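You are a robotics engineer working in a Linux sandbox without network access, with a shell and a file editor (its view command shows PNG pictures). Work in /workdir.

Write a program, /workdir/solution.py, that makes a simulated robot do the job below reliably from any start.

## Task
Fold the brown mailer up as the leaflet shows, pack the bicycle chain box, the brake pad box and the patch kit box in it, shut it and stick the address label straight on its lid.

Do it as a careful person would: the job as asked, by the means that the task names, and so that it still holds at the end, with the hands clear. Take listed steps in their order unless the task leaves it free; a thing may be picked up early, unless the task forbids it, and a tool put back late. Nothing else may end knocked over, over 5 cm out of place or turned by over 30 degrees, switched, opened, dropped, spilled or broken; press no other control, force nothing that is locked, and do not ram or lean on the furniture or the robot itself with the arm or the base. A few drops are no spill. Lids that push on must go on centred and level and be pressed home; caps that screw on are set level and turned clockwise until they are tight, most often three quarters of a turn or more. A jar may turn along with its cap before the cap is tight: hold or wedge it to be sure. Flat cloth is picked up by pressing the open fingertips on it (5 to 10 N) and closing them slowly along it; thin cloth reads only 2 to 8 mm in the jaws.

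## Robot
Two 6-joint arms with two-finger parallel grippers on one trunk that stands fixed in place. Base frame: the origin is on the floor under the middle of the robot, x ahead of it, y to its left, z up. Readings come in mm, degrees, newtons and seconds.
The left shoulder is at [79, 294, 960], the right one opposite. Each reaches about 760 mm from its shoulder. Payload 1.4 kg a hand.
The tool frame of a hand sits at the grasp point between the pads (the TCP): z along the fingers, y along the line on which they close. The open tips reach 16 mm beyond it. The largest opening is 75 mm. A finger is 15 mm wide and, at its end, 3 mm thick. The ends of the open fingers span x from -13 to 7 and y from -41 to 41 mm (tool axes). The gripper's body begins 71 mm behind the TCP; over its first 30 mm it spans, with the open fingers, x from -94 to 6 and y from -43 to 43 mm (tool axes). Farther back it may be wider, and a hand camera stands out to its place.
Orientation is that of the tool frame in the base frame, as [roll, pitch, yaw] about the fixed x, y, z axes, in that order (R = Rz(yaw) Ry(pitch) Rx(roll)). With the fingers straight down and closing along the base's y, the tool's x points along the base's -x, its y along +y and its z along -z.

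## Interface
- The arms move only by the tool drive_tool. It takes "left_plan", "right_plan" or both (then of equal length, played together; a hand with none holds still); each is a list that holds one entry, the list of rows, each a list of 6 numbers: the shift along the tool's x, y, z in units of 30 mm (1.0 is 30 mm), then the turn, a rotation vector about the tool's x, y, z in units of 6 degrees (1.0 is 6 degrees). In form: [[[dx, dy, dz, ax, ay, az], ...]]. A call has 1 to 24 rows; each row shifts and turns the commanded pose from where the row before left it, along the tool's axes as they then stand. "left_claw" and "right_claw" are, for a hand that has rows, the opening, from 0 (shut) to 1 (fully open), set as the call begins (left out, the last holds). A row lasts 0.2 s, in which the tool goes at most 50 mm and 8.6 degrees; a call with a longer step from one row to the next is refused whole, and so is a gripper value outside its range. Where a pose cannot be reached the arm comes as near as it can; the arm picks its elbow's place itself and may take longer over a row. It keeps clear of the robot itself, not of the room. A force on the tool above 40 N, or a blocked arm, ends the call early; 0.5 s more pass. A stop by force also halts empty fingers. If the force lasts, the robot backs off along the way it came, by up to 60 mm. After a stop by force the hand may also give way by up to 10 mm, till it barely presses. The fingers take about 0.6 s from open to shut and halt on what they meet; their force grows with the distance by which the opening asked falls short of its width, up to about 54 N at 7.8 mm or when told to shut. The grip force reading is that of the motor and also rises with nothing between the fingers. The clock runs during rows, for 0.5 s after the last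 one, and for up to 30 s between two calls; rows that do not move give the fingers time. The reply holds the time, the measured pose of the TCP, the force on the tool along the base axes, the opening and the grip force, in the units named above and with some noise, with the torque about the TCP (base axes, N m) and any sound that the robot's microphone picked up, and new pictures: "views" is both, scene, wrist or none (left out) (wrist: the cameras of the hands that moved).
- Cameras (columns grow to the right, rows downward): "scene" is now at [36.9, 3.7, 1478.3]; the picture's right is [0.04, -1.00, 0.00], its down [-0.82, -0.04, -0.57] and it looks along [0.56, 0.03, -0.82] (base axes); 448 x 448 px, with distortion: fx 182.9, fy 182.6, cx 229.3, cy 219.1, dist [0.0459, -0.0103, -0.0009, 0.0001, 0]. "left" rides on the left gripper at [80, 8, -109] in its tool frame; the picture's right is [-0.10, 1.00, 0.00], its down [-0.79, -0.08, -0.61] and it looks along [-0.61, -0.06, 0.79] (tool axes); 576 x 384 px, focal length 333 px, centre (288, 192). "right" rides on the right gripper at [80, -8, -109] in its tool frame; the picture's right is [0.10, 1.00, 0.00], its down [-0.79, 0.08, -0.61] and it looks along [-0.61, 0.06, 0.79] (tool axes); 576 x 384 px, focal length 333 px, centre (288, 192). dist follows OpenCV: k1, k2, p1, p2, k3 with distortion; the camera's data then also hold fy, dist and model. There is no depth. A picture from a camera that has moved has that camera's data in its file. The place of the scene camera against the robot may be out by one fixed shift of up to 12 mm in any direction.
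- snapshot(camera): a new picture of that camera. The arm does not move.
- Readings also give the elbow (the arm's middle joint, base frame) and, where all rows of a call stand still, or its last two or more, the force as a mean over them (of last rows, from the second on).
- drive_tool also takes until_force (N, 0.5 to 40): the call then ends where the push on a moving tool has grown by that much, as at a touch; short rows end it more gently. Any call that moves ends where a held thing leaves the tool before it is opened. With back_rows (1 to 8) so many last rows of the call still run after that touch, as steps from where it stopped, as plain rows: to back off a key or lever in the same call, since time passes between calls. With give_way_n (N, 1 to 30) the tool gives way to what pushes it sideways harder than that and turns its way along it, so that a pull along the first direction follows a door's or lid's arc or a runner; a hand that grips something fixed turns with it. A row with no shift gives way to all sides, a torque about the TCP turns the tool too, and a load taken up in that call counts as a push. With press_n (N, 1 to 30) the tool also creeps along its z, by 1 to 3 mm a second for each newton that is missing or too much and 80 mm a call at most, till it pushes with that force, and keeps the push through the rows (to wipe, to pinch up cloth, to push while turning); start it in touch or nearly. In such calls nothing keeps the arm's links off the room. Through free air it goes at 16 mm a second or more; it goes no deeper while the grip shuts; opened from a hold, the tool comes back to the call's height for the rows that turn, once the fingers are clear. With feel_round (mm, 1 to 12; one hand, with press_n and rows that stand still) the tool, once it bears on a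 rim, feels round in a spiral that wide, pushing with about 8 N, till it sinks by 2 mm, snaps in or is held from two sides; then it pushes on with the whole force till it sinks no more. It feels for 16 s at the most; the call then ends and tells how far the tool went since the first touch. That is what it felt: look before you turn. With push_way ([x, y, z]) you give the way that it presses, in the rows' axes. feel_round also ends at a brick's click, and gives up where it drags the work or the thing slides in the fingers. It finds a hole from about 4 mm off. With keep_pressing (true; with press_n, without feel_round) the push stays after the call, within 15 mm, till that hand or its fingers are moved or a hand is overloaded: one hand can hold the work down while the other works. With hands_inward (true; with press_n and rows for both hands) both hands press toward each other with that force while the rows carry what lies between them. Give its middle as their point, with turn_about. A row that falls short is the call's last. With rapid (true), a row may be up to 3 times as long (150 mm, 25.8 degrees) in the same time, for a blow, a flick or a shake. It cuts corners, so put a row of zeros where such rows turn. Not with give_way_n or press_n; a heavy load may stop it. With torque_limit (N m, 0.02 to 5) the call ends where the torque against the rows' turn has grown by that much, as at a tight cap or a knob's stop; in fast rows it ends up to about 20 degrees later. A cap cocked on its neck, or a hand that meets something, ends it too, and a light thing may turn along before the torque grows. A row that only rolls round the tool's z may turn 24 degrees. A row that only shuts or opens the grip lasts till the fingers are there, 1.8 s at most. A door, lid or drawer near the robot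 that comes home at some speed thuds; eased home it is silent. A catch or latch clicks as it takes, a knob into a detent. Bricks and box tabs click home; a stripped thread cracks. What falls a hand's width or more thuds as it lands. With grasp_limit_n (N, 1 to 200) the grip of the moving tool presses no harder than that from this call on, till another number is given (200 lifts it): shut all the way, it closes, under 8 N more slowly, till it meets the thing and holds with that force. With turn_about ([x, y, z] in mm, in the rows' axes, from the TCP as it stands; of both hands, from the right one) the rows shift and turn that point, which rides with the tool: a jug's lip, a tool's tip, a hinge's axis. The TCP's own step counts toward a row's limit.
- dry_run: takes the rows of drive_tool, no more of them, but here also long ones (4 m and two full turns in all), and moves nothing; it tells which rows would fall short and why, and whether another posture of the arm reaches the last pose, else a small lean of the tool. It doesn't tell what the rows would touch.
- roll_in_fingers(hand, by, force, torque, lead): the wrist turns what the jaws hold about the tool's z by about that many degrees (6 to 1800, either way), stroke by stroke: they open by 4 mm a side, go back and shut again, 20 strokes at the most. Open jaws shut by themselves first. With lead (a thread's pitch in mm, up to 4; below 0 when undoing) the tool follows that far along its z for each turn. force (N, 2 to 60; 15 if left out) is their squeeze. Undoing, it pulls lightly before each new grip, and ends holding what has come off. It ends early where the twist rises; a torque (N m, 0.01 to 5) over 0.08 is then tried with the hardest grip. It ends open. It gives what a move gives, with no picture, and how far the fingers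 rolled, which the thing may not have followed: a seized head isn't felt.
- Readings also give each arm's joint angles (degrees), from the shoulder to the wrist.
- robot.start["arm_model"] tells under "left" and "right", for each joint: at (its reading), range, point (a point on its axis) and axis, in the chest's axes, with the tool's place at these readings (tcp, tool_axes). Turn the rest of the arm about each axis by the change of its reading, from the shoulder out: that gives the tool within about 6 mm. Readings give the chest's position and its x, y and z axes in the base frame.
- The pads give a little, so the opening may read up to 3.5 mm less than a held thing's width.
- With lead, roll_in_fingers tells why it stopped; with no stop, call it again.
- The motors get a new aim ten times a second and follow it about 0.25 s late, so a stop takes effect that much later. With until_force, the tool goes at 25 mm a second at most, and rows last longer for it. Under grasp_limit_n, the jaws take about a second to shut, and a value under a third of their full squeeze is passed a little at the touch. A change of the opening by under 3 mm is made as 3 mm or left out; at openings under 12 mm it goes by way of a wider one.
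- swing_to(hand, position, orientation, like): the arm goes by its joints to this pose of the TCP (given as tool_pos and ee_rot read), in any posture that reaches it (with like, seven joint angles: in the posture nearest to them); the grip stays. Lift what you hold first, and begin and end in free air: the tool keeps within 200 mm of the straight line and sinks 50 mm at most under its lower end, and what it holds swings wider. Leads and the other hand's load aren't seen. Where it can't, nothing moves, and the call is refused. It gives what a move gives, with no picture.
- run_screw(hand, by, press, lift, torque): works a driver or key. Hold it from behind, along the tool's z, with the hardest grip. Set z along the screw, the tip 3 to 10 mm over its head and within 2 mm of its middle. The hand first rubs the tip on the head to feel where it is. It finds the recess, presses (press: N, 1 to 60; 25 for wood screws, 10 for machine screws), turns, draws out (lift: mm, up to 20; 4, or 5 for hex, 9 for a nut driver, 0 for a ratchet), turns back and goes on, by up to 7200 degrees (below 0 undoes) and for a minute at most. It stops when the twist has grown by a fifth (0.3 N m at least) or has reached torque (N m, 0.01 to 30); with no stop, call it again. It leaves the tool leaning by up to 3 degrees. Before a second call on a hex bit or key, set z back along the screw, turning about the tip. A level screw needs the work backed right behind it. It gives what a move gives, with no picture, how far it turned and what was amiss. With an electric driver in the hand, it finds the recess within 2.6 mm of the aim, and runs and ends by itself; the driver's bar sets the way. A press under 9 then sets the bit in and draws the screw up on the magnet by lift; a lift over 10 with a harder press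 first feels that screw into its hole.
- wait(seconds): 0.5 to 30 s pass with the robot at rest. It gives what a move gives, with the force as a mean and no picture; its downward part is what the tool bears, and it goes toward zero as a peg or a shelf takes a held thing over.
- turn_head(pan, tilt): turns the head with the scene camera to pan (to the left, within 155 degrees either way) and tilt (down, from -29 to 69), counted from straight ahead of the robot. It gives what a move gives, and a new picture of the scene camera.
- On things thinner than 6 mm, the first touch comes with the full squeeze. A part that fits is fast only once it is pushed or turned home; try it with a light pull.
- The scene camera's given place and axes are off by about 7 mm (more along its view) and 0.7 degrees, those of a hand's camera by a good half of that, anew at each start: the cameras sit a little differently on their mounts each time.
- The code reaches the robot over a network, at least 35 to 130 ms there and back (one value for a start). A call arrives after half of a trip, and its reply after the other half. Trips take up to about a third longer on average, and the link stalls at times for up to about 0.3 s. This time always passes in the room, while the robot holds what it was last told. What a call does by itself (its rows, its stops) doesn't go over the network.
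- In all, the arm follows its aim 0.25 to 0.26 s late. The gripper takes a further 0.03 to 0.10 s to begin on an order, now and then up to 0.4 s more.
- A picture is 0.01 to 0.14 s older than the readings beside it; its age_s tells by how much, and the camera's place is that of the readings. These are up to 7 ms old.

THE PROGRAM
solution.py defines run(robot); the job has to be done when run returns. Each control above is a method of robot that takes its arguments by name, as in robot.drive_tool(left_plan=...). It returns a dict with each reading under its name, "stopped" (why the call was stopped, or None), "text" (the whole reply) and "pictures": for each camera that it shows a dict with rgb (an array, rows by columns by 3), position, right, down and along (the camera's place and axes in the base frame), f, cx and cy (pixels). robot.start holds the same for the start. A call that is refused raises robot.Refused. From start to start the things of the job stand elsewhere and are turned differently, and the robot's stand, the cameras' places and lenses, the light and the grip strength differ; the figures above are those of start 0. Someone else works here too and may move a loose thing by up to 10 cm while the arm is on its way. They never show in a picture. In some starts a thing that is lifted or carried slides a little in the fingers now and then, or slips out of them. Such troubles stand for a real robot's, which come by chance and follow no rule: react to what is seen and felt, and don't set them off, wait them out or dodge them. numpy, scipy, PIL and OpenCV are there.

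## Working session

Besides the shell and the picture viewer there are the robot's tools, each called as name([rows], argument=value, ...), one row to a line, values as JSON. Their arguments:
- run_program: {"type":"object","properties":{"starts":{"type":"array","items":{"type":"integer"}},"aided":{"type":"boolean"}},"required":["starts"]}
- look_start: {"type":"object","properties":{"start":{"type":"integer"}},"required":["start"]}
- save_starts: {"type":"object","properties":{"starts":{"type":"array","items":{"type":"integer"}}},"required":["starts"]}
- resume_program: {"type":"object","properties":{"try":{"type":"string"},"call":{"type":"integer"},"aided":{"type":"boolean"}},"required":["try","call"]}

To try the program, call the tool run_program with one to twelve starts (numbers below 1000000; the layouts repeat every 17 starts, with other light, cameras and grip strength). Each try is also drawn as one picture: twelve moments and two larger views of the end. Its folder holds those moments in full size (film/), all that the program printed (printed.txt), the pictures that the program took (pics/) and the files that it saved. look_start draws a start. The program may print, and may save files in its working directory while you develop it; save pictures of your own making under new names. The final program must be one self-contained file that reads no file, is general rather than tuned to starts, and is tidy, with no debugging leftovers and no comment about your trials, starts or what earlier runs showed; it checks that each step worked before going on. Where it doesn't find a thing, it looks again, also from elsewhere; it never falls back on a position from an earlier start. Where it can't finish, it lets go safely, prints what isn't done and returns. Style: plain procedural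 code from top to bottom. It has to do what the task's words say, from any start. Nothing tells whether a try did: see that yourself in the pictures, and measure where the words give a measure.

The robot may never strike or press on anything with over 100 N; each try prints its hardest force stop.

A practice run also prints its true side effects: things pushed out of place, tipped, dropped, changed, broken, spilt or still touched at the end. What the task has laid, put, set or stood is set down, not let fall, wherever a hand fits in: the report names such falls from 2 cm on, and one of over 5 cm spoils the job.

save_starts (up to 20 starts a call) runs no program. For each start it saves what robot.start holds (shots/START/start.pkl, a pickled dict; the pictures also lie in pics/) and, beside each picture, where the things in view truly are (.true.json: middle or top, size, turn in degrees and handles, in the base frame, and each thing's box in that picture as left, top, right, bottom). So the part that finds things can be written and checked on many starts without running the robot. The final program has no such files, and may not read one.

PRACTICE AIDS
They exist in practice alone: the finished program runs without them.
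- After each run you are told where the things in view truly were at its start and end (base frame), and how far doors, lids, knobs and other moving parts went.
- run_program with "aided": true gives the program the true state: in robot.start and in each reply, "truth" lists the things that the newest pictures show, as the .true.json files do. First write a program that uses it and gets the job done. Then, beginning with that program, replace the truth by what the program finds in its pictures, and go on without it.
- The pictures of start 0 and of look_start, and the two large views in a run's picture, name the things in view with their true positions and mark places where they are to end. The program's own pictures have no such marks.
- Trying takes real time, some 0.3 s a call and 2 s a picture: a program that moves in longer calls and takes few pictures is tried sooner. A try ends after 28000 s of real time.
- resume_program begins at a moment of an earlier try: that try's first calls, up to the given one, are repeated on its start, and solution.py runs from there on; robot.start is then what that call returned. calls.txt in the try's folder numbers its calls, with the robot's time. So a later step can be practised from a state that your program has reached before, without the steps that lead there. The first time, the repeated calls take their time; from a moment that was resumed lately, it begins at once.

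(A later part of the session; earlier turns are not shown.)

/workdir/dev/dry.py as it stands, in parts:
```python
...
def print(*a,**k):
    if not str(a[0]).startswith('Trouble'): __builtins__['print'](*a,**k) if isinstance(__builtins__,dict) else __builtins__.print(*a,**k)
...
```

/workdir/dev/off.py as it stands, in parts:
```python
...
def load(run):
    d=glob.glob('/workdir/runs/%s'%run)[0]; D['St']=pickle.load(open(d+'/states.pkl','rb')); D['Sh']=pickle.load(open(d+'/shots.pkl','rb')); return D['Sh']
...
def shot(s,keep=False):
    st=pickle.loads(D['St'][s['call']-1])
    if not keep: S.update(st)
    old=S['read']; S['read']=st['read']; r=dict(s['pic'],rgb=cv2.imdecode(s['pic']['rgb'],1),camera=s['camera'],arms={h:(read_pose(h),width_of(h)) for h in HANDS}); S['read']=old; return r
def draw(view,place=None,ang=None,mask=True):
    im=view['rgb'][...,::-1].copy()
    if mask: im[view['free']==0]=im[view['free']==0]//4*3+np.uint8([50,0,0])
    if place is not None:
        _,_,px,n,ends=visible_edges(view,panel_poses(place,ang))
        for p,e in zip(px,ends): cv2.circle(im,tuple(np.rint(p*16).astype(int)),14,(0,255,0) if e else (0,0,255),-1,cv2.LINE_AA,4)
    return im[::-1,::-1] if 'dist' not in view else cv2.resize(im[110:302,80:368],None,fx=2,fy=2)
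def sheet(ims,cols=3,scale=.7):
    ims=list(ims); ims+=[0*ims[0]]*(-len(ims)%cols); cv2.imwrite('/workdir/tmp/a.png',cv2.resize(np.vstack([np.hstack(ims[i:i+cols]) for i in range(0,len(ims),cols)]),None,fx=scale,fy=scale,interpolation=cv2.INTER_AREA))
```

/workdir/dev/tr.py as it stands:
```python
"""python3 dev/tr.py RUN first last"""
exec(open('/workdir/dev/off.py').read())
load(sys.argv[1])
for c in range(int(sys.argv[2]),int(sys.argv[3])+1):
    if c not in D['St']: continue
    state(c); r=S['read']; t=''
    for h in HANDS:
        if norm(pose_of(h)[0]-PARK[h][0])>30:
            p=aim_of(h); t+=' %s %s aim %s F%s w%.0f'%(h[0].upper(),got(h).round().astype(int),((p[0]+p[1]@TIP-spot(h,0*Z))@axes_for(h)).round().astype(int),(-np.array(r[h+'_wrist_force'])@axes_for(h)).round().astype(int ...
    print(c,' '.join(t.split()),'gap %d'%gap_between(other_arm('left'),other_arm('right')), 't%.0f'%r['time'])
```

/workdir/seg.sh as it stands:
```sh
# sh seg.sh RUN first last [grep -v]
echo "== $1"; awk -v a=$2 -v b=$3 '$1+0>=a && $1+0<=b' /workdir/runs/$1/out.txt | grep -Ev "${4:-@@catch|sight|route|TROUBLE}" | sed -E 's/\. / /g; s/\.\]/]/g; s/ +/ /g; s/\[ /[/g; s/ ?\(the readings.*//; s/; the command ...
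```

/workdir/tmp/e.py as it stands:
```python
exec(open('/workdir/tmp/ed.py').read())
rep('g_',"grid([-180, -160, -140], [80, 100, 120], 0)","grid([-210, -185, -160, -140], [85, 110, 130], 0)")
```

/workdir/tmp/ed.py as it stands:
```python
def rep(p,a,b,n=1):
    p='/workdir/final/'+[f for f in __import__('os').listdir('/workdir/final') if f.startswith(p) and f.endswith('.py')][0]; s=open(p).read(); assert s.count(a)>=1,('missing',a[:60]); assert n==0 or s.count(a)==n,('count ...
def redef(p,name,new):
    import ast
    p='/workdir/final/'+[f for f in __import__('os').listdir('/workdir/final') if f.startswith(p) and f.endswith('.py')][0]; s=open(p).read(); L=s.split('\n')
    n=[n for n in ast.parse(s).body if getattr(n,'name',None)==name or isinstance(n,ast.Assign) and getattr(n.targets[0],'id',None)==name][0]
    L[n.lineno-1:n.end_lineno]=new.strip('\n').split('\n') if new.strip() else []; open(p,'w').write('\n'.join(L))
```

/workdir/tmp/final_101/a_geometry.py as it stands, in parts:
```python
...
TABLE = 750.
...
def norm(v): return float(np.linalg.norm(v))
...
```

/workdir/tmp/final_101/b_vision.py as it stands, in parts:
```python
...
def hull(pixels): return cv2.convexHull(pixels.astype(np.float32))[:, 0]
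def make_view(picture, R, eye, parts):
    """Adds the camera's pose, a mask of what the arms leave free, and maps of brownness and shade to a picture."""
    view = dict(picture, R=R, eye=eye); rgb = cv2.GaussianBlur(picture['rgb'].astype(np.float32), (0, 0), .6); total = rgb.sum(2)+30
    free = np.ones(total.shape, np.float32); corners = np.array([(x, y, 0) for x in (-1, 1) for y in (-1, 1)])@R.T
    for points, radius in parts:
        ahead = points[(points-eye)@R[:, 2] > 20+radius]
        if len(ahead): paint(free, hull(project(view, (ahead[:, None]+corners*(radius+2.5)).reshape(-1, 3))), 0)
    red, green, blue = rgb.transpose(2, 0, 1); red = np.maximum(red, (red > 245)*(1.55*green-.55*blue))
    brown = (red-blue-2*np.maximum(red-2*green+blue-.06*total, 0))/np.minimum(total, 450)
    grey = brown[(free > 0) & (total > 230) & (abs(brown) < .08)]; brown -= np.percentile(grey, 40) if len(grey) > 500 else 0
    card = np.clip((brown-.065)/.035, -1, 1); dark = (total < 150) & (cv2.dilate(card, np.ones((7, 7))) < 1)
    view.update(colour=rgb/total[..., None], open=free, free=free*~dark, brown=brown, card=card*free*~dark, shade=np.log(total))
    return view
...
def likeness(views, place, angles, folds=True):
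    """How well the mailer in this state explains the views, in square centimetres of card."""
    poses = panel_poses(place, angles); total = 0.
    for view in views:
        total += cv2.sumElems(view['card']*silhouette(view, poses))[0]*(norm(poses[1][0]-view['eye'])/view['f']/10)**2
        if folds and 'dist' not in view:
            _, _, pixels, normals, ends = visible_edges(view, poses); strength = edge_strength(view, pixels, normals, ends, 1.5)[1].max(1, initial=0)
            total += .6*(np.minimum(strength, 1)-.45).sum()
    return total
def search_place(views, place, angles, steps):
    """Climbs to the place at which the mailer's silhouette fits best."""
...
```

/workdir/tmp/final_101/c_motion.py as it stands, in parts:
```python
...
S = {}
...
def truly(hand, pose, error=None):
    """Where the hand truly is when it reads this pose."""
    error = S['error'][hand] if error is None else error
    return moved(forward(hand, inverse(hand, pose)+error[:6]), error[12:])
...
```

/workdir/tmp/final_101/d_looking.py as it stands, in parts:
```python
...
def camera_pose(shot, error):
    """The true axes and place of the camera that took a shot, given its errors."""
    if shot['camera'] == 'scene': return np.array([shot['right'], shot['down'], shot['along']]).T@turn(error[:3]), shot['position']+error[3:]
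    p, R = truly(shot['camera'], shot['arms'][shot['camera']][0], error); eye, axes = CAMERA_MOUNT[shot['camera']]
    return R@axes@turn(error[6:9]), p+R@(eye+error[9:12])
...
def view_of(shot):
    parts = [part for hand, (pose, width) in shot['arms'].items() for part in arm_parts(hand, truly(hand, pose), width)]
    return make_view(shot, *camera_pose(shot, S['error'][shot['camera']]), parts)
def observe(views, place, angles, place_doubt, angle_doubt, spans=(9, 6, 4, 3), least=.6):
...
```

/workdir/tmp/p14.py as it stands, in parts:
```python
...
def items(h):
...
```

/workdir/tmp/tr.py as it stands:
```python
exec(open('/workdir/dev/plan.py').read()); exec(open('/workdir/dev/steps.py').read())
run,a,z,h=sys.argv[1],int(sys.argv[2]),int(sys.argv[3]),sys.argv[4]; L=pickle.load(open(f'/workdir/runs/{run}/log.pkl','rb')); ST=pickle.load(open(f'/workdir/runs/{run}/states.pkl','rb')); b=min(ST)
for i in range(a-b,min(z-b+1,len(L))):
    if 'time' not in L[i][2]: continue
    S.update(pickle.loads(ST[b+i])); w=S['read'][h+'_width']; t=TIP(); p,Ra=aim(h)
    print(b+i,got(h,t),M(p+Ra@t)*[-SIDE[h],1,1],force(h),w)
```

```bash
cd /workdir; cat > tmp/t1.py <<'E'
exec(open('/workdir/dev/off.py').read())
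import collections
res=collections.defaultdict(list)
for run in sys.argv[1:]:
    Sh=load(run); prev=None
    for s in Sh:
        if s['camera']=='scene' or not s['truth']: continue
        if 'sight' in s['by'] or s['by'][-3:-1]==['leave','LOG'] or 'leave' in s['by']:
            sh=shot(s); v=view_of(sh); t=[t for t in s['truth'] if t['name']=='brown mailer']
            p=search_place([v],S['place'],S['angles'],(24,12,6,3)); gain=likeness([v],p,S['angles'],False)-likeness([v],S['place'],S['angles'],False)
            e=(np.array([*t[0]['centre'][:2],t[0]['yaw']])-S['place']) if t else None
            who=[b for b in s['by'] if b not in('sight','shoot','g','LOG','work')][-1]
            res[who].append((gain,run[-3:],s['call'],(p-S['place']).round(),None if e is None else e.round()))
for k,v in res.items():
    v.sort(key=lambda r:-r[0]); print(k,len(v),'median %.1f'%np.median([r[0] for r in v]),' | '.join('%.1f %s:%d %s true %s'%r for r in v[:3]))
E
timeout 560 python3 tmp/t1.py 101_start302 101_start303 101_start304 101_start305 101_start306 101_start308 101_start311 101_start313 101_start301 101_start315 | sed -E 's/\. / /g; s/\.\]/]/g; s/ +/ /g'
```

```text
slide 16 median 11.0 17.8 304:99 [-3 -3 0] true [-2 -3 -0] | 13.8 313:97 [-3 -3 -1] true [2 2 0] | 13.5 306:71 [ 0 -18 5] true [-0 -4 -0]
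press 84 median 35.8 272.8 311:110 [ 3 -120 40] true [ 5 -3 -0] | 219.6 303:111 [ 0 -102 35] true [-7 0 0] | 218.9 304:125 [ 6 -90 38] true [ 0 -3 -0]
tip_up 12 median 85.8 297.4 308:97 [ 0 -270 0] true [8 2 0] | 90.7 306:86 [ 36 51 -32] true [ 1 -3 -0] | 90.5 302:133 [ 42 45 -36] true [ 6 0 -1]
raise_walls 10 median 25.8 68.4 301:114 [ 15 114 -26] true [-2 3 0] | 67.0 303:154 [ -3 102 -23] true [-5 0 -0] | 60.0 302:153 [ 30 108 -31] true [ 7 -1 0]
fold_back 10 median 29.4 43.6 313:204 [ 9 -54 -7] true [1 1 0] | 40.5 306:143 [ 12 -57 -7] true [ 1 -3 -0] | 34.9 303:192 [ 12 -48 -5] true [-7 1 -0]
fold_front 10 median 140.7 174.3 311:198 [ 42 156 -22] true [ 2 -3 -0] | 172.5 301:179 [ 51 156 -25] true [-6 0 0] | 164.5 308:183 [ 39 162 -18] true [5 3 1]
fold_ear 40 median 55.1 156.4 306:220 [39 93 7] true [-3 -4 0] | 153.4 311:269 [ 36 -78 -5] true [ 4 -3 -0] | 148.6 308:254 [ 36 -78 -5] true [6 2 0]
catch_side 21 median 15.8 295.9 305:454 [-21 -51 7] true [-37 -56 4] | 39.4 302:468 [ 24 -12 7] true [ 6 -1 -0] | 36.3 303:443 [21 -6 11] true [-9 2 0]
crease_side 20 median 16.9 79.8 305:519 [ 36 -21 7] true [-5 -4 0] | 62.6 302:484 [ 36 -18 6] true [ 5 -2 1] | 61.0 308:426 [ 39 -21 10] true [7 1 0]
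raise_side 24 median 4.6 114.3 302:560 [171 -48 -14] true [ 6 -1 -0] | 94.8 306:502 [150 -48 -22] true [-1 -2 -0] | 90.7 304:526 [177 -81 -5] true [-0 -4 -0]
draw_walls 10 median 4.3 10.4 313:405 [0 6 0] true [3 3 0] | 6.1 305:393 [0 3 0] true [-4 -1 -0] | 5.9 315:381 [0 3 0] true [-3 2 -0]
seat_side 20 median 148.3 212.1 311:532 [ 132 -129 -4] true [ 3 -2 -0] | 177.5 308:501 [102 -96 0] true [ 5 3 -0] | 177.5 305:593 [ 132 -114 -10] true [-6 -3 -0]
stow 30 median 25.1 39.6 308:524 [-21 -15 -2] true [-14 57 3] | 36.5 311:598 [ 45 -9 -12] true [ 3 -2 -1] | 35.9 308:576 [ 45 -12 -11] true [6 3 1]
leave 30 median 4.5 78.5 308:526 [ 24 -57 6] true [24 38 2] | 34.8 311:569 [ 0 -24 1] true [ 2 -2 -0] | 31.9 313:609 [ 0 -18 2] true [1 1 0]
carry 22 median 38.8 211.3 305:476 [ 81 -144 5] true [-7 -3 -0] | 199.9 313:470 [ 78 -138 5] true [0 2 0] | 136.6 306:199 [ 27 -78 4] true [-4 -1 0]
hold_wall 36 median 2.4 28.8 308:623 [18 -3 -6] true [7 3 1] | 26.4 315:862 [ 9 -12 6] true [ 2 -7 2] | 25.8 308:686 [18 -6 -7] true [ 7 2 -0]
fold_wing 25 median 10.0 60.3 305:814 [ 12 -72 -7] true [-7 -6 -0] | 48.1 313:695 [12 39 6] true [0 2 0] | 37.8 311:760 [ 9 -42 -6] true [ 5 -2 -0]
bend_tuck 10 median 58.6 67.3 313:872 [ -3 165 2] true [ 0 -0 -0] | 66.0 303:804 [ 0 165 -8] true [-8 1 -0] | 63.6 305:885 [ -6 147 -2] true [-7 -4 0]
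hold_top 12 median 7.8 15.2 311:859 [18 -3 -7] true [ 4 -3 -1] | 14.6 308:845 [ 33 -12 -14] true [7 2 1] | 11.7 301:848 [12 -6 -6] true [-5 2 -0]
shut_lid 12 median 37.7 50.2 302:879 [ 12 132 0] true [ 3 0 -1] | 41.0 303:849 [ 12 144 -1] true [-8 1 -0] | 40.8 305:930 [ 0 138 2] true [-8 -2 -1]
see_label 44 median 3.7 25.5 308:923 [ 3 -60 0] true [ 8 2 -0] | 23.9 311:939 [ 3 -57 1] true [ 5 -4 -1] | 23.2 305:1042 [ 0 90 2] true [-4 -4 -0]
```

```bash
cd /workdir; cp -r final tmp/final_101b; python3 - <<'E'
exec(open('/workdir/tmp/ed.py').read())
rep('b_',"*(norm(poses[1][0]-view['eye'])/view['f']/10)**2","*view['pixel']**2/100")
rep('b_',"def make_view(picture, R, eye, parts):","def make_view(picture, R, eye, parts, middle):")
rep('b_',"view = dict(picture, R=R, eye=eye);","view = dict(picture, R=R, eye=eye, pixel=norm(middle-eye)/picture['f']);")
rep('b_','a mask of what the arms leave free, and maps of brownness and shade to a picture."""','a pixel\'s size at the middle, a mask of what the arms leave free, and maps of brownness and shade."""')
rep('d_',"""    return make_view(shot, *camera_pose(shot, S['error'][shot['camera']]), parts)""","""    parts += [(p+S['load'][hand]@R.T, 2) for hand in S['carried'] for p, R in [truly(hand, shot['arms'][hand][0])]]
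    return make_view(shot, *camera_pose(shot, S['error'][shot['camera']]), parts, np.array([*((420, 50) if S['place'] is None else S['place'][:2]), TABLE]))""")
E
sed -i "s/gain=likeness(\[v\],p,S\['angles'\],False)-likeness(\[v\],S\['place'\],S\['angles'\],False)/gain=(likeness([v],p,S['angles'],False)-likeness([v],S['place'],S['angles'],False))*100\/v['pixel']**2\/2000/" tmp/t1.py; sed -i 's/v\[:3\]/v[:4]/' tmp/t1.py
timeout 560 python3 tmp/t1.py 101_start302 101_start303 101_start304 101_start305 101_start306 101_start308 101_start311 101_start313 101_start301 101_start315 | sed -E 's/\. / /g; s/\.\]/]/g; s/ +/ /g'
```

```text
slide 16 median 0.2 1.0 304:99 [-3 0 0] true [-2 -3 -0] | 1.0 313:111 [-3 0 0] true [1 1 1] | 0.8 313:97 [-3 0 0] true [2 2 0] | 0.8 306:71 [-3 0 0] true [-0 -4 -0]
press 84 median 1.2 19.0 305:450 [-36 -45 2] true [-38 -56 4] | 15.5 313:451 [-30 -57 1] true [-23 -66 1] | 3.1 313:259 [-6 3 0] true [-1 1 0] | 2.5 308:212 [0 3 2] true [4 3 0]
tip_up 12 median 0.0 38.6 308:97 [240 0 0] true [8 2 0] | 0.3 302:133 [ 0 -3 -1] true [ 6 0 -1] | 0.2 301:94 [ 0 0 -1] true [-4 2 0] | 0.1 303:134 [ 0 0 -1] true [-6 1 -0]
raise_walls 10 median 0.1 0.3 303:154 [-6 3 -5] true [-5 0 -0] | 0.2 313:166 [-3 0 -4] true [ 5 1 -0] | 0.2 301:114 [ 0 3 -1] true [-2 3 0] | 0.2 302:153 [ 0 0 -1] true [ 7 -1 0]
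fold_back 10 median 0.1 0.3 313:204 [0 0 2] true [1 1 0] | 0.3 304:188 [ 0 -6 1] true [-1 -2 -0] | 0.2 302:191 [ 0 -3 0] true [ 4 0 -1] | 0.1 315:184 [0 0 1] true [-3 2 -0]
fold_front 10 median 0.3 0.7 308:183 [-3 15 -4] true [5 3 1] | 0.5 301:179 [-3 9 -2] true [-6 0 0] | 0.3 315:209 [-3 0 0] true [-3 1 -0] | 0.3 303:219 [-3 0 18] true [-8 0 0]
fold_ear 40 median 0.5 0.9 311:269 [ 0 6 -1] true [ 4 -3 -0] | 0.9 315:292 [-6 6 -0] true [-4 1 -0] | 0.8 305:292 [3 3 0] true [-6 -2 -0] | 0.7 303:305 [-6 3 0] true [-7 -0 -0]
catch_side 21 median 0.3 17.3 305:454 [-30 -48 5] true [-37 -56 4] | 1.6 303:443 [-3 6 0] true [-9 2 0] | 1.4 313:495 [-3 6 0] true [ 0 3 -0] | 1.3 308:408 [-6 6 -1] true [5 4 0]
crease_side 20 median 0.3 1.0 308:426 [21 -9 6] true [7 1 0] | 0.9 301:307 [ 0 -6 -1] true [-4 2 -0] | 0.8 308:308 [ 3 -3 -1] true [7 3 0] | 0.8 306:310 [ 0 -3 0] true [-1 -2 0]
raise_side 24 median 0.3 1.0 306:502 [ 6 6 -2] true [-1 -2 -0] | 0.8 308:453 [3 3 1] true [7 2 0] | 0.8 302:560 [12 6 -2] true [ 6 -1 -0] | 0.6 311:373 [-12 -6 5] true [ 4 -2 -0]
draw_walls 10 median 0.8 1.7 313:405 [0 6 0] true [3 3 0] | 0.9 305:393 [0 3 0] true [-4 -1 -0] | 0.9 315:381 [0 3 0] true [-3 2 -0] | 0.9 308:356 [0 3 0] true [8 4 0]
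seat_side 20 median 0.1 0.7 302:427 [-12 0 1] true [ 3 -0 -1] | 0.7 315:417 [-36 0 -1] true [-6 2 0] | 0.7 313:442 [-12 0 0] true [-1 1 -0] | 0.6 303:429 [-18 0 0] true [-9 2 -1]
stow 30 median 0.2 5.1 302:623 [-18 48 -1] true [-15 48 1] | 5.0 308:524 [-21 42 4] true [-14 57 3] | 0.6 302:675 [0 3 0] true [ 3 -1 -0] | 0.6 313:638 [0 3 0] true [-0 1 -0]
leave 30 median 0.7 5.1 308:526 [ 21 -24 1] true [24 38 2] | 2.2 302:708 [-12 0 13] true [ 2 -0 -0] | 1.7 311:629 [-6 0 5] true [ 2 -1 -1] | 1.5 302:625 [-3 39 -4] true [ 1 34 -5]
carry 22 median 0.5 5.2 315:905 [24 9 -2] true [ 7 -14 -2] | 5.0 315:930 [12 24 -5] true [ 9 25 -5] | 4.2 301:1061 [ 24 -21 4] true [ 4 21 5] | 4.2 315:957 [18 12 2] true [19 14 -0]
hold_wall 36 median 0.1 1.2 311:752 [-48 0 0] true [ 3 -3 -0] | 1.2 315:862 [ 3 -9 1] true [ 2 -7 2] | 0.4 303:745 [-3 0 0] true [-8 1 -1] | 0.3 315:669 [-3 0 0] true [-4 1 1]
fold_wing 25 median 0.3 1.1 302:783 [ 0 -9 0] true [ 3 -4 1] | 0.9 313:695 [ 0 12 2] true [0 2 0] | 0.9 305:814 [ 0 -12 0] true [-7 -6 -0] | 0.6 315:627 [-3 0 1] true [-3 2 0]
bend_tuck 10 median 0.0 0.3 313:872 [-3 3 -1] true [ 0 -0 -0] | 0.3 315:747 [-3 3 -1] true [-3 3 -0] | 0.2 308:809 [ 0 0 -2] true [ 7 -1 1] | 0.0 305:885 [0 0 1] true [-7 -4 0]
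hold_top 12 median 0.1 0.5 301:928 [3 0 0] true [-4 1 -0] | 0.4 301:992 [3 0 0] true [-4 1 0] | 0.1 308:845 [-3 0 1] true [7 2 1] | 0.1 302:870 [-3 0 1] true [ 5 -1 -1]
shut_lid 12 median 0.1 0.5 311:867 [-6 3 -1] true [ 3 -3 -0] | 0.4 315:790 [-3 3 1] true [-4 2 -0] | 0.1 301:935 [0 3 0] true [-3 1 -0] | 0.1 305:930 [ 0 6 -1] true [-8 -2 -1]
see_label 44 median 0.0 2.1 305:1036 [ 0 87 4] true [-4 -4 0] | 2.1 305:1042 [ 0 90 2] true [-4 -4 -0] | 1.5 311:972 [ 0 90 0] true [ 5 -4 -1] | 0.2 303:1002 [ 3 -3 -1] true [-5 -2 -0]
```

```bash
cd /workdir; for p in 302:623 308:524 308:97 305:450 313:451 305:454 315:905 315:930 301:1061 315:957 313:259 305:1036; do grep -E "^${p#*:} sight" runs/101_start${p%:*}/out.txt | cut -c1-100; done; echo; grep -h "sight" runs/101_*/out.txt | awk '$4<0.66' | cut -c1-110 | sed -E 's/\. / /g; s/ +/ /g' | wc -l;  grep -h "sight" runs/101_*/out.txt | wc -l; for r in runs/101_*; do grep -h "sight" $r/out.txt | awk '$4<0.5' | sed -E 's/\. / /g; s/ +/ /g; s/at \[[^]]*\]//' | cut -c1-60 | sed "s/^/${r#*start} /"; done | head -60
```

```text
623 sight left 0.00 19 at [411.  79. -90.] err [ 15.3 -48.4  -1.1] rwt-6 riw+6
524 sight left 0.00 26 at [410.  71. -91.] err [ 13.5 -56.9  -3.2] lwt+7 rwt-6 riw+7
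97 sight right 0.00 31 at [372.  41. -91.] err [-7.8 -2.3 -0.4] 
450 sight right 0.00 45 at [407.  97. -93.] err [37.8 55.5 -4.3] rwt+5 riw-4
451 sight right 0.00 44 at [412.  89. -89.] err [23.3 66.  -0.8] rwt-5 riw+6
454 sight left 0.00 64 at [407.  97. -93.] err [36.8 55.5 -4.3] l+5 riw-4
905 sight left 0.54 65 at [ 450.   41. -115.] err [-7.4 14.2  2.4] fw-8 l-8 lwt-5 liw+6
930 sight right 0.35 83 at [ 467.   20. -113.] err [ -9.4 -24.9   5.3] llw+5 lwt-5 liw+6
1061 sight right 0.15 79 at [426.  89. -73.] err [ -4.5 -20.7  -4.8] l-13 tf-9 lwt-6 liw+7 rlw+12 rw
957 sight right 0.64 70 at [ 531.   82. -128.] err [-18.9 -13.6   0.2] l-8 llw-10 lwt-5
259 sight left 0.73 36 at [416.  80. -92.] err [-0.8  0.4 -0.2] lbe+4
1036 sight left 0.66 54 at [396.  97. -92.] err [3.9 3.9 0. ] rlw+14 rwt+6 riw-5

76
496
301 518 sight left 0.33 25  err [ 4.3 -1.8 0.4] lwt-6 liw+7 rwt-
301 1061 sight right 0.15 79  err [ -4.5 -20.7 -4.8] l-13 tf-9 l
302 623 sight left 0.00 19  err [ 15.3 -48.4 -1.1] rwt-6 riw+6
303 615 sight left 0.44 20  err [ 7.1 -0.9 0.6] lwt+8 liw-7 rwt-
304 601 sight left 0.38 27  err [2.4 3.4 0.6] lwt-6 liw+6 rwt-6 
305 226 sight right 0.41 58  err [ 6.4 3.8 -0.3] lbe+4
305 450 sight right 0.00 45  err [37.8 55.5 -4.3] rwt+5 riw-4
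305 454 sight left 0.00 64  err [36.8 55.5 -4.3] l+5 riw-4
305 616 sight left 0.34 24  err [5.5 2.3 0.4] lwt-6 liw+7 rwt+5 
306 566 sight left 0.34 27  err [1.6 3 0 ] lwt-6 liw+7 rwt-6 riw
307 216 sight right 0.44 49  err [-3.3 1.3 -0.1] lbe+4 lwt+4
308 97 sight right 0.00 31  err [-7.8 -2.3 -0.4] 
308 524 sight left 0.00 26  err [ 13.5 -56.9 -3.2] lwt+7 rwt-6 r
311 567 sight left 0.45 15  err [-2.2 2.4 0.3] lwt-6 liw+7 rwt-6
313 451 sight right 0.00 44  err [23.3 66 -0.8] rwt-5 riw+6
313 607 sight left 0.34 27  err [-1.2 -1.7 -0.2] lwt-6 liw+7 rwt
315 542 sight left 0.34 27  err [ 4.3 -1.8 -0.1] lwt-6 liw+7 riw
315 880 sight left 0.20 80  err [-8.8 13.4 1.7] l-14 lwt-5 liw+6
315 930 sight right 0.35 83  err [ -9.4 -24.9 5.3] llw+5 lwt-5 l
315 984 sight right 0.44 74  err [-4.4 -2.7 -0 ] llw-11 rlw+8
315 999 sight right 0.43 72  err [-3.8 -0.2 2.5] fw-4 llw-11 rlw
315 1029 sight right 0.47 70  err [-6.4 -0.9 -0.4] llw-16
```

```bash
cd /workdir; cat > tmp/t2.py <<'E'
exec(open('/workdir/dev/off.py').read())
ims=[]
for run,calls in (('101_start308',(97,4)),('101_start300',(2,3,4,6))):
    Sh=load(run)
    for s in Sh:
        if s['call'] in calls:
            v=view_of(shot(s)); im=draw(v,mask=False); c=dict(v,rgb=np.uint8(np.dstack([(v['card']+1)*127]*3))); ims+=[im,draw(c,mask=False)]; print(run,s['call'],s['camera'])
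sheet(ims,4,.7)
E
python3 tmp/t2.py
```

```text
101_start308 4 scene
101_start308 97 right
101_start300 4 scene
```

View /workdir/tmp/a.png

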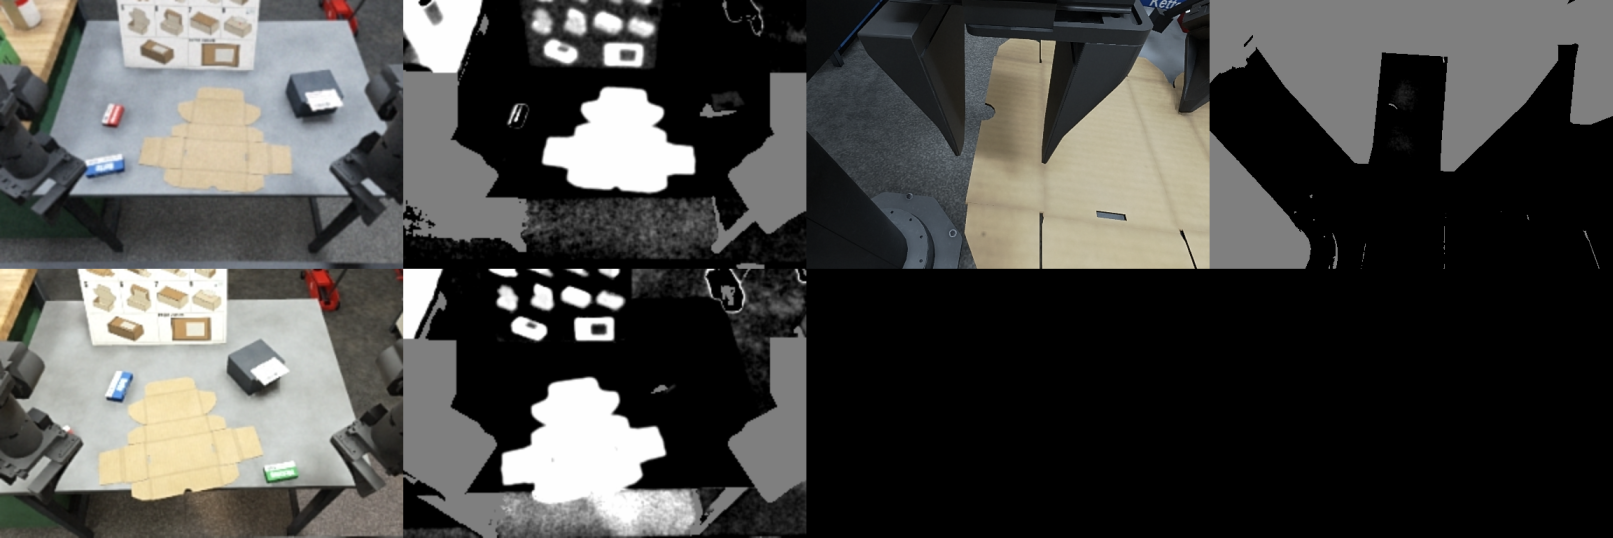

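```bash
cd /workdir; cat > tmp/t2.py <<'E'
exec(open('/workdir/dev/off.py').read())
for run,call,pts in (('101_start308',97,[(100,100),(80,200),(200,130),(200,450),(150,380)]),('101_start300',4,[(285,235),(285,190),(230,180),(200,300),(265,200)])):
    Sh=load(run); s=[s for s in Sh if s['call']==call][0]; sh=shot(s); v=view_of(sh); rgb=cv2.GaussianBlur(sh['rgb'].astype(np.float32),(0,0),.6); total=rgb.sum(2)+30
    red, green, blue = rgb.transpose(2, 0, 1); brown = (red-blue-2*np.maximum(red-2*green+blue-.06*total, 0))/np.minimum(total, 450)
    m=(v['open']>0)&(total>230)&(abs(brown)<.08); print(m.sum(),np.percentile(brown[m],[10,40,90]).round(3).tolist())
    for p in pts: print(p,rgb[p],'%.3f %.3f'%(brown[p],v['brown'][p]))
E
python3 tmp/t2.py
```

```text
63607 [-0.063, 0.067, 0.078]
(100, 100) [196.2 189.3 164.1] 0.071 0.005
(80, 200) [187.2 180.9 153.6] 0.075 0.008
(200, 130) [192.9 186.5 160.5] 0.072 0.005
(200, 450) [61.8 67.7 72.4] -0.046 -0.112
(150, 380) [74.6 80.2 85.1] -0.039 -0.106
109661 [-0.003, 0.002, 0.044]
(285, 235) [106.9  91.4  74.5] 0.107 0.105
(285, 190) [57.1 51.9 42. ] 0.083 0.081
(230, 180) [243.8 225.4 178.2] 0.146 0.144
(200, 300) [192.3 196.  189.4] 0.007 0.005
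(265, 200) [238.5 219.4 167.4] 0.158 0.156
```

```bash
cd /workdir; cat > tmp/t2.py <<'E'
exec(open('/workdir/dev/off.py').read())
for run in sys.argv[1:]:
    Sh=load(run); out={'left':[],'right':[],'scene':[]}
    for s in Sh:
        if 'LOG' in s['by']: continue
        sh=shot(s); v=view_of(sh); rgb=cv2.GaussianBlur(sh['rgb'].astype(np.float32),(0,0),.6); total=rgb.sum(2)+30
        red, green, blue = rgb.transpose(2, 0, 1); red = np.maximum(red, (red > 245)*(1.55*green-.55*blue)); brown = (red-blue-2*np.maximum(red-2*green+blue-.06*total, 0))/np.minimum(total, 450)
        m=(v['open']>0)&(total>230)&(abs(brown)<.08); g=np.percentile(brown[m],40) if m.sum()>500 else 0
        out[s['camera']].append(int(round(g*1000)))
    for k,v in out.items():
        if k!='scene': print(run[-3:],k,'first7',v[:7],'all pct',np.percentile(v,[0,5,25,50,75,95,100]).astype(int))
E
timeout 560 python3 tmp/t2.py 101_start308 101_start302 101_start305 101_start311 101_start313 101_start306
```

```text
308 left first7 [-62, -36, -51, -25, -24, -33, -37] all pct [-66 -61 -58 -56 -49 -26 -23]
308 right first7 [-60, -41, -58, -35, -7, -46, -31] all pct [-69 -65 -62 -57 -43 -31  67]
302 left first7 [-13, -12, -10, -8, -11, -4, -8] all pct [-13 -12 -12 -11 -10  -4   9]
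302 right first7 [-7, -4, -8, -6, -8, -7, -5] all pct [-9 -8 -7 -5 -4 17 20]
305 left first7 [12, 13, 13, 14, 13, 17, 13] all pct [10 11 12 13 14 17 35]
305 right first7 [29, 30, 28, 30, 38, 32, 33] all pct [28 28 30 32 33 54 56]
311 left first7 [1, 2, 3, 2, 2, 4, 4] all pct [-1  0  1  2  3  6 16]
311 right first7 [6, 9, 6, 7, 8, 6, 9] all pct [ 5  5  7  9 11 27 33]
313 left first7 [9, 9, 11, 9, 8, 19, 13] all pct [ 3  5  9  9 11 14 23]
313 right first7 [0, 3, 1, 3, 2, 5, 5] all pct [-1  0  2  3  4  5  7]
306 left first7 [0, 17, 4, 4, 1, 7, 14] all pct [ 0  2  4  6 13 22 41]
306 right first7 [3, 15, 6, 8, 6, 7, 6] all pct [ 3  4  6  9 20 30 44]
```

```bash
cd /workdir; for r in runs/101_*; do grep -hE "@seated|@on top" $r/out.txt | sed -E 's/\. / /g; s/\.\]/]/g; s/ +/ /g; s/\[ /[/g' | cut -c1-100 | sed "s/^/${r#*start} /"; done; python3 dev/tr.py 101_start303 429 435
```

```text
301 397 @seated r [81 -4 56] [-1 2 -17] w0 riw=85 rwt=94 B[0 1 0] t0
301 501 @seated l [85 -2 59] [-1 1 -17] w0 liw=85 lwt=94 B[1 0 0] t0
301 853 @on top l [89 -14 54] [-0 1 -17] w0 B[-1 0 0] t0
301 933 @on top l [88 -15 55] [-0 -0 -18] w0 B[1 0 0] t0
301 999 @on top l [92 -14 55] [0 -0 -19] w0 B[1 0 0] t0
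302 433 @seated r [84 -4 58] [-0 1 -18] w0 rwt=94 riw=85 B[0 1 0] t0
302 604 @seated l [107 -69 5] [1 -0 -2] w0 B[-45 53 4] t0
302 877 @on top l [88 -13 53] [1 -1 -17] w0 lwt=94 liw=85 B[-1 1 0] t0
303 435 @seated r [85 -2 58] [-1 1 -17] w0 riw=85 rwt=94 B[0 0 0] t0
303 540 @seated l [109 -73 5] [1 0 -2] w0 liw=99 lwt=80 B[-47 56 5] t0
303 847 @on top l [90 -15 54] [1 -0 -17] w0 liw=85 lwt=94 B[-1 1 0] t0
304 428 @seated r [85 -2 58] [-0 1 -17] w0 riw=84 rwt=95 B[1 -1 0] t0
304 573 @seated l [83 -3 58] [0 1 -16] w0 liw=85 lwt=94 B[0 0 0] t0
304 828 @on top l [91 -15 53] [1 -1 -16] w0 B[-1 1 0] t0
305 446 @seated r [118 -43 8] [1 0 -6] w0 riw=97 rwt=82 B[-27 -51 6] t8
305 599 @seated l [84 -3 58] [-1 3 -18] w0 liw=84 lwt=95 B[0 0 0] t0
305 928 @on top l [88 -14 54] [-0 -1 -18] w0 B[-2 2 0] t0
306 400 @seated r [81 -4 58] [-1 2 -16] w0 rwt=94 riw=85 B[0 0 0] t0
306 549 @seated l [84 -3 57] [1 0 -17] w0 liw=85 lwt=94 B[1 0 0] t0
306 830 @on top l [90 -14 53] [-0 2 -17] w0 B[0 0 0] t0
308 400 @seated r [80 -4 56] [-0 0 -15] w0 riw=84 rwt=95 B[0 1 0] t0
308 505 @seated l [108 -73 8] [-0 0 -2] w0 B[-41 54 7] t2
308 852 @on top l [88 -16 52] [-0 0 -17] w0 B[0 0 0] t0
311 437 @seated r [85 -5 57] [-1 0 -17] w0 riw=84 rwt=95 B[0 0 0] t0
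311 538 @seated l [83 -2 57] [-0 1 -16] w0 lwt=95 liw=84 B[0 0 0] t0
311 865 @on top l [89 -14 53] [-0 0 -17] w0 B[-1 0 0] t0
313 447 @seated r [117 -45 6] [2 -2 -3] w0 rwt=93 riw=86 B[-27 -63 -2] t0
313 590 @seated l [83 -3 57] [0 1 -16] w0 liw=84 lwt=95 B[1 -1 0] t0
313 915 @on top l [89 -14 53] [0 -0 -17] w0 B[-1 0 0] t0
315 423 @seated r [88 -4 57] [-1 0 -17] w0 rwt=92 riw=88 bw=88 B[0 0 0] t0
315 523 @seated l [86 -3 58] [0 3 -20] w0 lwt=95 liw=84 B[0 0 0] t0
315 788 @on top l [90 -13 54] [0 1 -18] w0 lwt=94 liw=85 B[-1 1 0] t0
429 R [86 2 81] aim [83 0 80] F[-1 1 0] w0 gap 175 t731
430 R [84 3 73] aim [83 0 68] F[-1 0 0] w0 gap 174 t732
431 R [84 -1 65] aim [83 -3 61] F[ 1 -1 0] w0 gap 171 t733
432 R [84 -1 65] aim [83 -3 62] F[0 0 0] w0 gap 171 t734
433 R [84 -1 65] aim [83 -2 63] F[0 1 0] w0 gap 171 t735
434 R [85 -2 58] aim [138 -69 -11] F[ -1 1 -17] w0 gap 173 t740
435 R [85 -2 58] aim [138 -69 -11] F[ -1 1 -17] w0 gap 173 t740
```

```bash
cd /workdir; W=120 sh seg.sh 101_start301 853 925 'sight|route'; W=120 sh seg.sh 101_start315 788 860 'sight|route'; W=120 sh seg.sh 101_start303 847 925 'sight|route';  W=120 sh seg.sh 101_start311 865 935 'sight|route'
```

```text
== 101_start301
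853 @on top l [89 -14 54] [-0 1 -17] w0 B[-1 0 0] t0
861 @shut r [8 11 152] [1 -1 0] w75 B[0 0 0] t0
864 @shut r [8 -2 152] [3 -6 -1] w75 l=10 B[0 0 0] t0
867 @shut r [8 -16 152] [-0 -3 2] w75 l=17 B[0 0 0] t0
870 @shut r [9 -33 149] [-2 -1 -0] w75 l=25 B[-4 -1 -3] t0
877 @shut r [7 -21 141] [2 -0 -1] w46 l=29 tf=52 B[-5 -1 -3] t0
879 @shut r [7 -26 128] [3 -2 -3] w42 l=35 tf=69 B[-5 -1 -3] t0
883 @shut r [7 -32 115] [2 3 -3] w42 l=44 tf=79 B[-5 -1 -3] t0
885 @shut r [8 -27 106] [1 2 -3] w40 l=46 tf=103 B[-5 -1 -3] t0
888 @shut r [8 -26 94] [0 3 -3] w37 l=52 tf=116 B[-5 -1 -3] t0
891 @shut r [8 -24 87] [-0 2 -3] w35 l=56 tf=123 B[-4 -1 -3] t0
895 @shut r [8 -25 84] [-2 4 -4] w35 l=58 B[-4 -1 -3] t0
899 @shut r [7 -28 78] [-0 2 -4] w35 l=64 tf=121 B[-4 -1 -3] t0
906 @shut r [10 -54 70] [-1 1 -2] w71 l=72 tf=72 B[-4 -1 -3] t0
910 @shut r [7 -58 65] [-0 -1 -1] w71 l=77 B[-4 -1 -3] t0
914 @shut r [7 -59 57] [-2 -1 -4] w71 l=83 tf=63 B[-4 -1 -3] t0
== 101_start315
788 @on top l [90 -13 54] [0 1 -18] w0 lwt=94 liw=85 B[-1 1 0] t0
797 @shut r [9 11 152] [1 -2 -1] w75 l=1 B[0 0 0] t0
800 @shut r [8 -3 152] [1 -3 0] w75 l=8 B[0 0 0] t0
804 @shut r [8 -20 151] [-0 -5 -0] w75 l=19 B[-1 0 0] t0
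808 @shut r [6 -35 150] [-0 -2 -1] w75 l=26 B[-5 -1 -3] t0
814 @shut r [7 -22 140] [1 0 -2] w46 l=30 tf=51 B[-6 -1 -3] t0
816 @shut r [8 -27 129] [3 -2 -3] w43 l=35 tf=68 B[-6 -1 -3] t0
820 @shut r [8 -32 116] [-1 3 -2] w43 l=43 tf=78 B[-6 -1 -3] t0
822 @shut r [8 -31 105] [1 2 -3] w40 l=46 tf=96 B[-6 -1 -3] t0
825 @shut r [8 -28 94] [0 4 -2] w37 l=52 tf=111 B[-6 -1 -3] t0
827 @shut r [8 -28 88] [0 3 -2] w37 l=56 tf=114 B[-6 -1 -3] t0
829 @shut r [8 -27 83] [-0 2 -4] w35 l=60 tf=120 B[-6 -1 -3] t0
833 @shut r [8 -28 81] [-1 2 -5] w35 B[-6 -1 -3] t0
840 @shut r [11 -52 72] [0 -2 -1] w71 l=69 tf=69 B[-6 -1 -3] t0
844 @shut r [7 -62 64] [0 -2 -3] w71 l=78 B[-6 -1 -3] t0
848 @shut r [7 -62 57] [-0 -0 -4] w71 l=83 tf=61 B[-6 -1 -3] t0
860 look 0.85 at [401 96 -95] err [3.2 -0.8 -0.5] tf-22 lwt-6 liw+6 | fw=90 bw~89 l=51 tf=55 lfe=89 lbe=89 llw=94 low=90
860 STEP bending the tuck flap 
== 101_start303
847 @on top l [90 -15 54] [1 -0 -17] w0 liw=85 lwt=94 B[-1 1 0] t0
854 @shut r [8 10 151] [2 -3 -1] w75 l=1 B[-1 0 0] t0
857 @shut r [8 -3 153] [-0 -2 2] w75 l=8 B[-1 0 0] t0
861 @shut r [8 -16 152] [0 -4 0] w75 l=16 B[-1 0 0] t0
863 @shut r [8 -32 146] [1 -6 -1] w75 l=28 B[-1 0 0] t0
869 @shut r [7 -22 141] [-0 0 -1] w46 l=31 B[-4 0 -2] t0
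871 @shut r [7 -27 128] [-1 1 -2] w42 l=37 tf=65 B[-4 0 -2] t0
875 @shut r [8 -32 115] [1 2 -2] w42 l=44 tf=76 B[-4 0 -2] t0
879 @shut r [8 -30 103] [0 3 -3] w40 l=49 tf=94 B[-3 0 -2] t0
883 @shut r [8 -26 95] [-1 2 -3] w37 l=53 tf=110 B[-3 0 -2] t0
885 @shut r [8 -27 88] [1 2 -4] w37 l=57 B[-3 0 -2] t0
888 @shut r [8 -25 84] [-0 2 -3] w34 l=61 tf=117 B[-3 0 -2] t0
892 @shut r [7 -28 78] [-1 3 -5] w35 l=67 tf=112 B[-3 0 -2] t0
899 @shut r [9 -56 72] [-1 -2 -3] w71 l=71 tf=103 B[-4 0 -2] t0
901 @shut r [10 -60 64] [1 -2 -3] w71 l=78 tf=99 B[-4 0 -2] t0
903 @shut r [9 -63 53] [1 -1 -2] w71 l=88 tf=92 B[-4 0 -2] t0
915 look 0.96 at [407 77 -93] err [6.2 -0 0.4] llw+9 lwt-6 liw+6 rlw+8 rwt-4 riw+5 | fw=89 bw=91 l=92 tf=88 lfe=89 lbe=8
915 STEP sticking the label on 
918 label 0.44 [-19.8 -14.1 0.1] 0.00 
921 look at label [514.5 -218.6 89.6] 0.93 err [5.5 -2.6 0.6]
921 pitch 28 23.6 
== 101_start311
865 @on top l [89 -14 53] [-0 0 -17] w0 B[-1 0 0] t0
874 @shut r [7 9 153] [1 -3 -1] w75 B[-1 -1 0] t0
877 @shut r [8 -3 151] [1 -1 -1] w75 l=10 B[-1 -1 0] t0
881 @shut r [8 -18 154] [-2 -0 -0] w75 l=17 B[-1 -1 0] t0
885 @shut r [7 -33 147] [1 -3 -1] w75 l=29 B[-2 -1 0] t0
890 @shut r [8 -23 140] [2 -2 -2] w46 l=33 B[-2 -1 0] t0
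894 @shut r [8 -27 128] [1 -1 -2] w42 l=38 tf=61 B[-2 -1 0] t0
896 @shut r [8 -31 117] [1 -1 -2] w42 l=44 tf=74 B[-2 -1 0] t0
900 @shut r [6 -29 105] [-1 4 -3] w40 l=50 tf=89 B[-2 -1 0] t0
904 @shut r [6 -25 97] [-1 4 -3] w37 l=53 tf=107 B[-1 -1 0] t0
906 @shut r [6 -26 89] [0 3 -3] w35 l=59 tf=110 B[-1 -1 0] t0
910 @shut r [6 -27 84] [0 4 -3] w35 l=62 B[-1 -1 0] t0
914 @shut r [6 -28 80] [2 3 -5] w36 l=65 tf=108 B[-1 -1 0] t0
921 @shut r [4 -57 75] [0 -0 -3] w71 l=70 tf=103 B[-1 -1 0] t0
923 @shut r [8 -60 64] [0 -2 -2] w71 l=79 tf=99 B[-1 -1 0] t0
925 @shut r [8 -62 55] [-1 -1 -4] w71 l=86 tf=93 B[-1 -1 0] t0
```

```bash
cd /workdir; for r in runs/101_*; do grep -hE -B3 "@drawn" $r/out.txt | grep -E "@rolled|@@ears|@drawn" | sed -E 's/\. / /g; s/\.\]/]/g; s/ +/ /g; s/\[ /[/g' | cut -c1-130 | sed "s/^/${r#*start} /" | head -6; done; W=190 sh seg.sh 101_start307 285 420 'sight [a-z]* (0\.[6-9]|1)|route|@@catch|@@start|@@mid'
```

```text
301 350 @rolled r [69 5 51] [-3 3 -2] w40 rfe=91 riw=34 rwt=70 rbe=98 B[0 0 0] t0
301 358 @@ears l [90 4 54] [-2 -3 -18] w69 2.9 69.5 
301 362 @drawn l [87 -0 51] [-2 1 -19] w46 lfe=85 lbe=91 riw=27 rwt=75 rbe=90 B[1 0 0] t0
302 385 @rolled r [70 4 49] [-5 2 -1] w40 rwt=71 riw=36 rbe=99 B[0 0 0] t0
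302 394 @@ears l [88 3 52] [-3 3 -16] w71 4.2 71.1 
302 398 @drawn l [86 -0 48] [-3 -1 -18] w45 rwt=77 riw=28 rbe=90 lbe=87 B[0 0 0] t0
303 386 @rolled r [69 4 50] [-5 3 -1] w41 rfe=93 riw=33 rwt=71 rbe=99 B[1 0 0] t0
303 395 @@ears l [89 2 52] [-3 0 -18] w70 3.6 70.7 
303 399 @drawn l [87 -0 48] [-2 -2 -20] w45 lfe=81 rfe=90 riw=26 rwt=77 lbe=86 rbe=90 B[2 0 0] t0
304 381 @rolled r [69 6 52] [-2 0 -2] w40 riw=31 rwt=71 rbe=98 B[1 0 0] t0
304 390 @@ears l [90 2 52] [-2 -2 -17] w68 3.0 68.3 
304 394 @drawn l [88 -0 48] [-3 -2 -18] w45 lfe=80 riw=24 rwt=76 lbe=83 rbe=90 B[1 1 0] t0
305 389 @rolled r [69 6 51] [-4 1 -2] w41 rfe=96 riw=33 rwt=69 rbe=101 B[1 0 0] t0
305 398 @@ears l [90 3 53] [-2 1 -18] w70 3.6 71.0 
305 402 @drawn l [87 -1 49] [-3 -1 -20] w46 lfe=82 lbe=88 rfe=90 riw=27 rwt=74 rbe=90 B[1 -1 0] t0
306 352 @rolled r [69 4 50] [-1 -0 -2] w41 rwt=71 riw=36 rbe=101 B[1 -1 0] t0
306 359 @@ears l [91 2 52] [-2 -2 -15] w70 4.4 70.5 
306 363 @drawn l [88 -1 48] [-3 -2 -17] w46 lfe=81 rfe=90 lbe=86 rwt=77 riw=29 rbe=90 B[2 -1 0] t0
307 379 @rolled r [69 4 50] [-7 4 -3] w41 riw=33 rwt=71 rfe=96 rbe=100 B[0 -1 0] t0
307 386 @@ears l [89 2 52] [-1 -2 -17] w72 5.1 72.1 
307 390 @drawn l [83 9 50] [-3 1 -17] w46 rfe=90 rbe=102 lbe=94 B[1 -1 0] t0
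307 461 @rolled r [70 3 47] [-2 -0 0] w40 B[2 0 0] t0
307 468 @@ears l [90 8 51] [-2 -0 -16] w75 7.6 75.0 
307 472 @drawn l [87 14 50] [-2 -1 -17] w46 rwt=46 lbe=85 B[2 -2 -1] t0
308 352 @rolled r [70 6 51] [-5 4 -2] w41 riw=36 rwt=70 rbe=98 B[0 0 0] t0
308 361 @@ears l [89 1 51] [-2 2 -18] w68 3.1 69.4 
308 365 @drawn l [87 -1 47] [-3 -0 -18] w46 riw=30 rwt=75 rbe=90 lbe=83 B[1 0 0] t0
311 392 @rolled r [69 7 53] [-3 1 -2] w41 riw=29 rwt=70 rbe=98 B[1 1 0] t0
311 399 @@ears l [91 -1 52] [-3 -0 -20] w72 3.3 72.0 
311 403 @drawn l [89 -4 49] [-3 -3 -20] w46 lfe=81 riw=22 rwt=75 rbe=90 B[1 0 0] t0
313 401 @rolled r [70 6 51] [-4 1 -2] w41 rwt=71 rbe=100 riw=33 B[0 1 0] t0
313 410 @@ears l [89 3 52] [-1 -3 -18] w70 4.3 71.3 
313 414 @drawn l [86 0 48] [-4 -1 -18] w45 lbe=87 rwt=76 rbe=90 riw=24 B[1 2 0] t0
315 377 @rolled r [70 4 50] [-4 2 -3] w40 rwt=69 riw=35 rbe=98 B[2 1 0] t0
315 386 @@ears l [90 4 53] [-2 -0 -18] w70 3.5 70.4 
315 390 @drawn l [87 -0 49] [-3 -1 -18] w46 lfe=81 rwt=75 riw=28 rbe=90 lbe=88 B[2 0 0] t0
== 101_start307
291 @ear l [55 24 19] [-2 0 -0] w0 bw=71 lbe=142 B[2 -1 0] t0
303 @ear l [59 -23 19] [-1 -2 1] w0 lfe=140 lbe=81 B[2 -1 0] t0
315 look 0.91 at [416 79 -93] err [-1.7 -0.2 0.3] lwt+8 riw+7 | fw=82 bw=71 lfe=79 lbe=81 rfe=77 rbe=82
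315 STEP folding the right side wall 
331 @caught r [189 -23 37] [-10 2 -4] w51 riw=22 rwt=17 B[2 0 0] t0
341 @under r [192 8 6] [0 -0 -1] w40 row=2 B[2 1 0] t0
344 @in r [147 6 6] [-1 -0 -0] w40 riw=14 rwt=12 row=11 B[2 1 0] t0
348 @creased r [144 1 7] [-4 3 -10] w18 rwt=83 row=0 B[2 1 0] t0
358 look 0.93 at [415 79 -93] err [-4.3 0.2 0.4] lwt+6 | fw=82 bw=71 lfe=79 lbe=81 rfe=76 rbe=82 rwt~83 riw~14
375 @up r [73 0 67] [-1 0 1] w62 rwt=42 rfe=90 row=90 rbe=91 fw=80 B[0 -1 0] t0
379 @rolled r [69 4 50] [-7 4 -3] w41 riw=33 rwt=71 rfe=96 rbe=100 B[0 -1 0] t0
386 @@ears l [89 2 52] [-1 -2 -17] w72 5.1 72.1 
390 @drawn l [83 9 50] [-3 1 -17] w46 rfe=90 rbe=102 lbe=94 B[1 -1 0] t0
395 @rolled r [77 7 26] [-3 1 -7] w24 riw=96 rwt=61 rbe=94 lbe=95 B[0 -1 0] t0
396 !! w 3 (right hand): the held thing left the tool
399 @closed r [82 9 26] [1 -0 0] w17 riw=112 rwt=56 rbe=89 lbe=91 B[2 -1 0] t0
403 @@lever r [82 3 24] [-3 1 -4] w17 6 6.1 
404 @@lever r [85 3 24] [1 -2 -5] w17 11 4.3 
405 @@lever r [87 2 23] [-0 -0 -6] w17 13.5 7.6 
406 @@lever r [89 0 22] [-1 -1 -6] w18 16 10.4 
407 @@lever r [89 -0 21] [-1 -1 -9] w19 18 17.7 
408 @@lever r [90 -0 21] [-1 0 -11] w20 20 29.7 
409 @@lever r [90 1 21] [-2 0 -11] w20 22 33.1 
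410 !! 14 (right hand): the held thing left the tool
412 @unlevered r [84 -1 19] [0 -0 -2] w14 riw=119 fw=84 bw=68 B[-10 0 2] t0
413 @@lever r [88 -3 18] [-1 1 -0] w14 6 1.9 
414 @@lever r [91 -3 18] [-2 1 -1] w16 11 6.9 
415 @@lever r [92 -4 16] [-2 1 -4] w17 13.5 7.5 
416 @@lever r [92 -6 17] [-4 1 -6] w18 16 18.2 
417 @@lever r [93 -7 16] [-3 2 -9] w20 18 24.6 
418 @@lever r [93 -7 18] [-4 1 -12] w20 20 34.0 
419 @@lever r [92 -6 21] [-5 3 -12] w21 22 37.0 
420 !! 14 (right hand): the held thing left the tool
```

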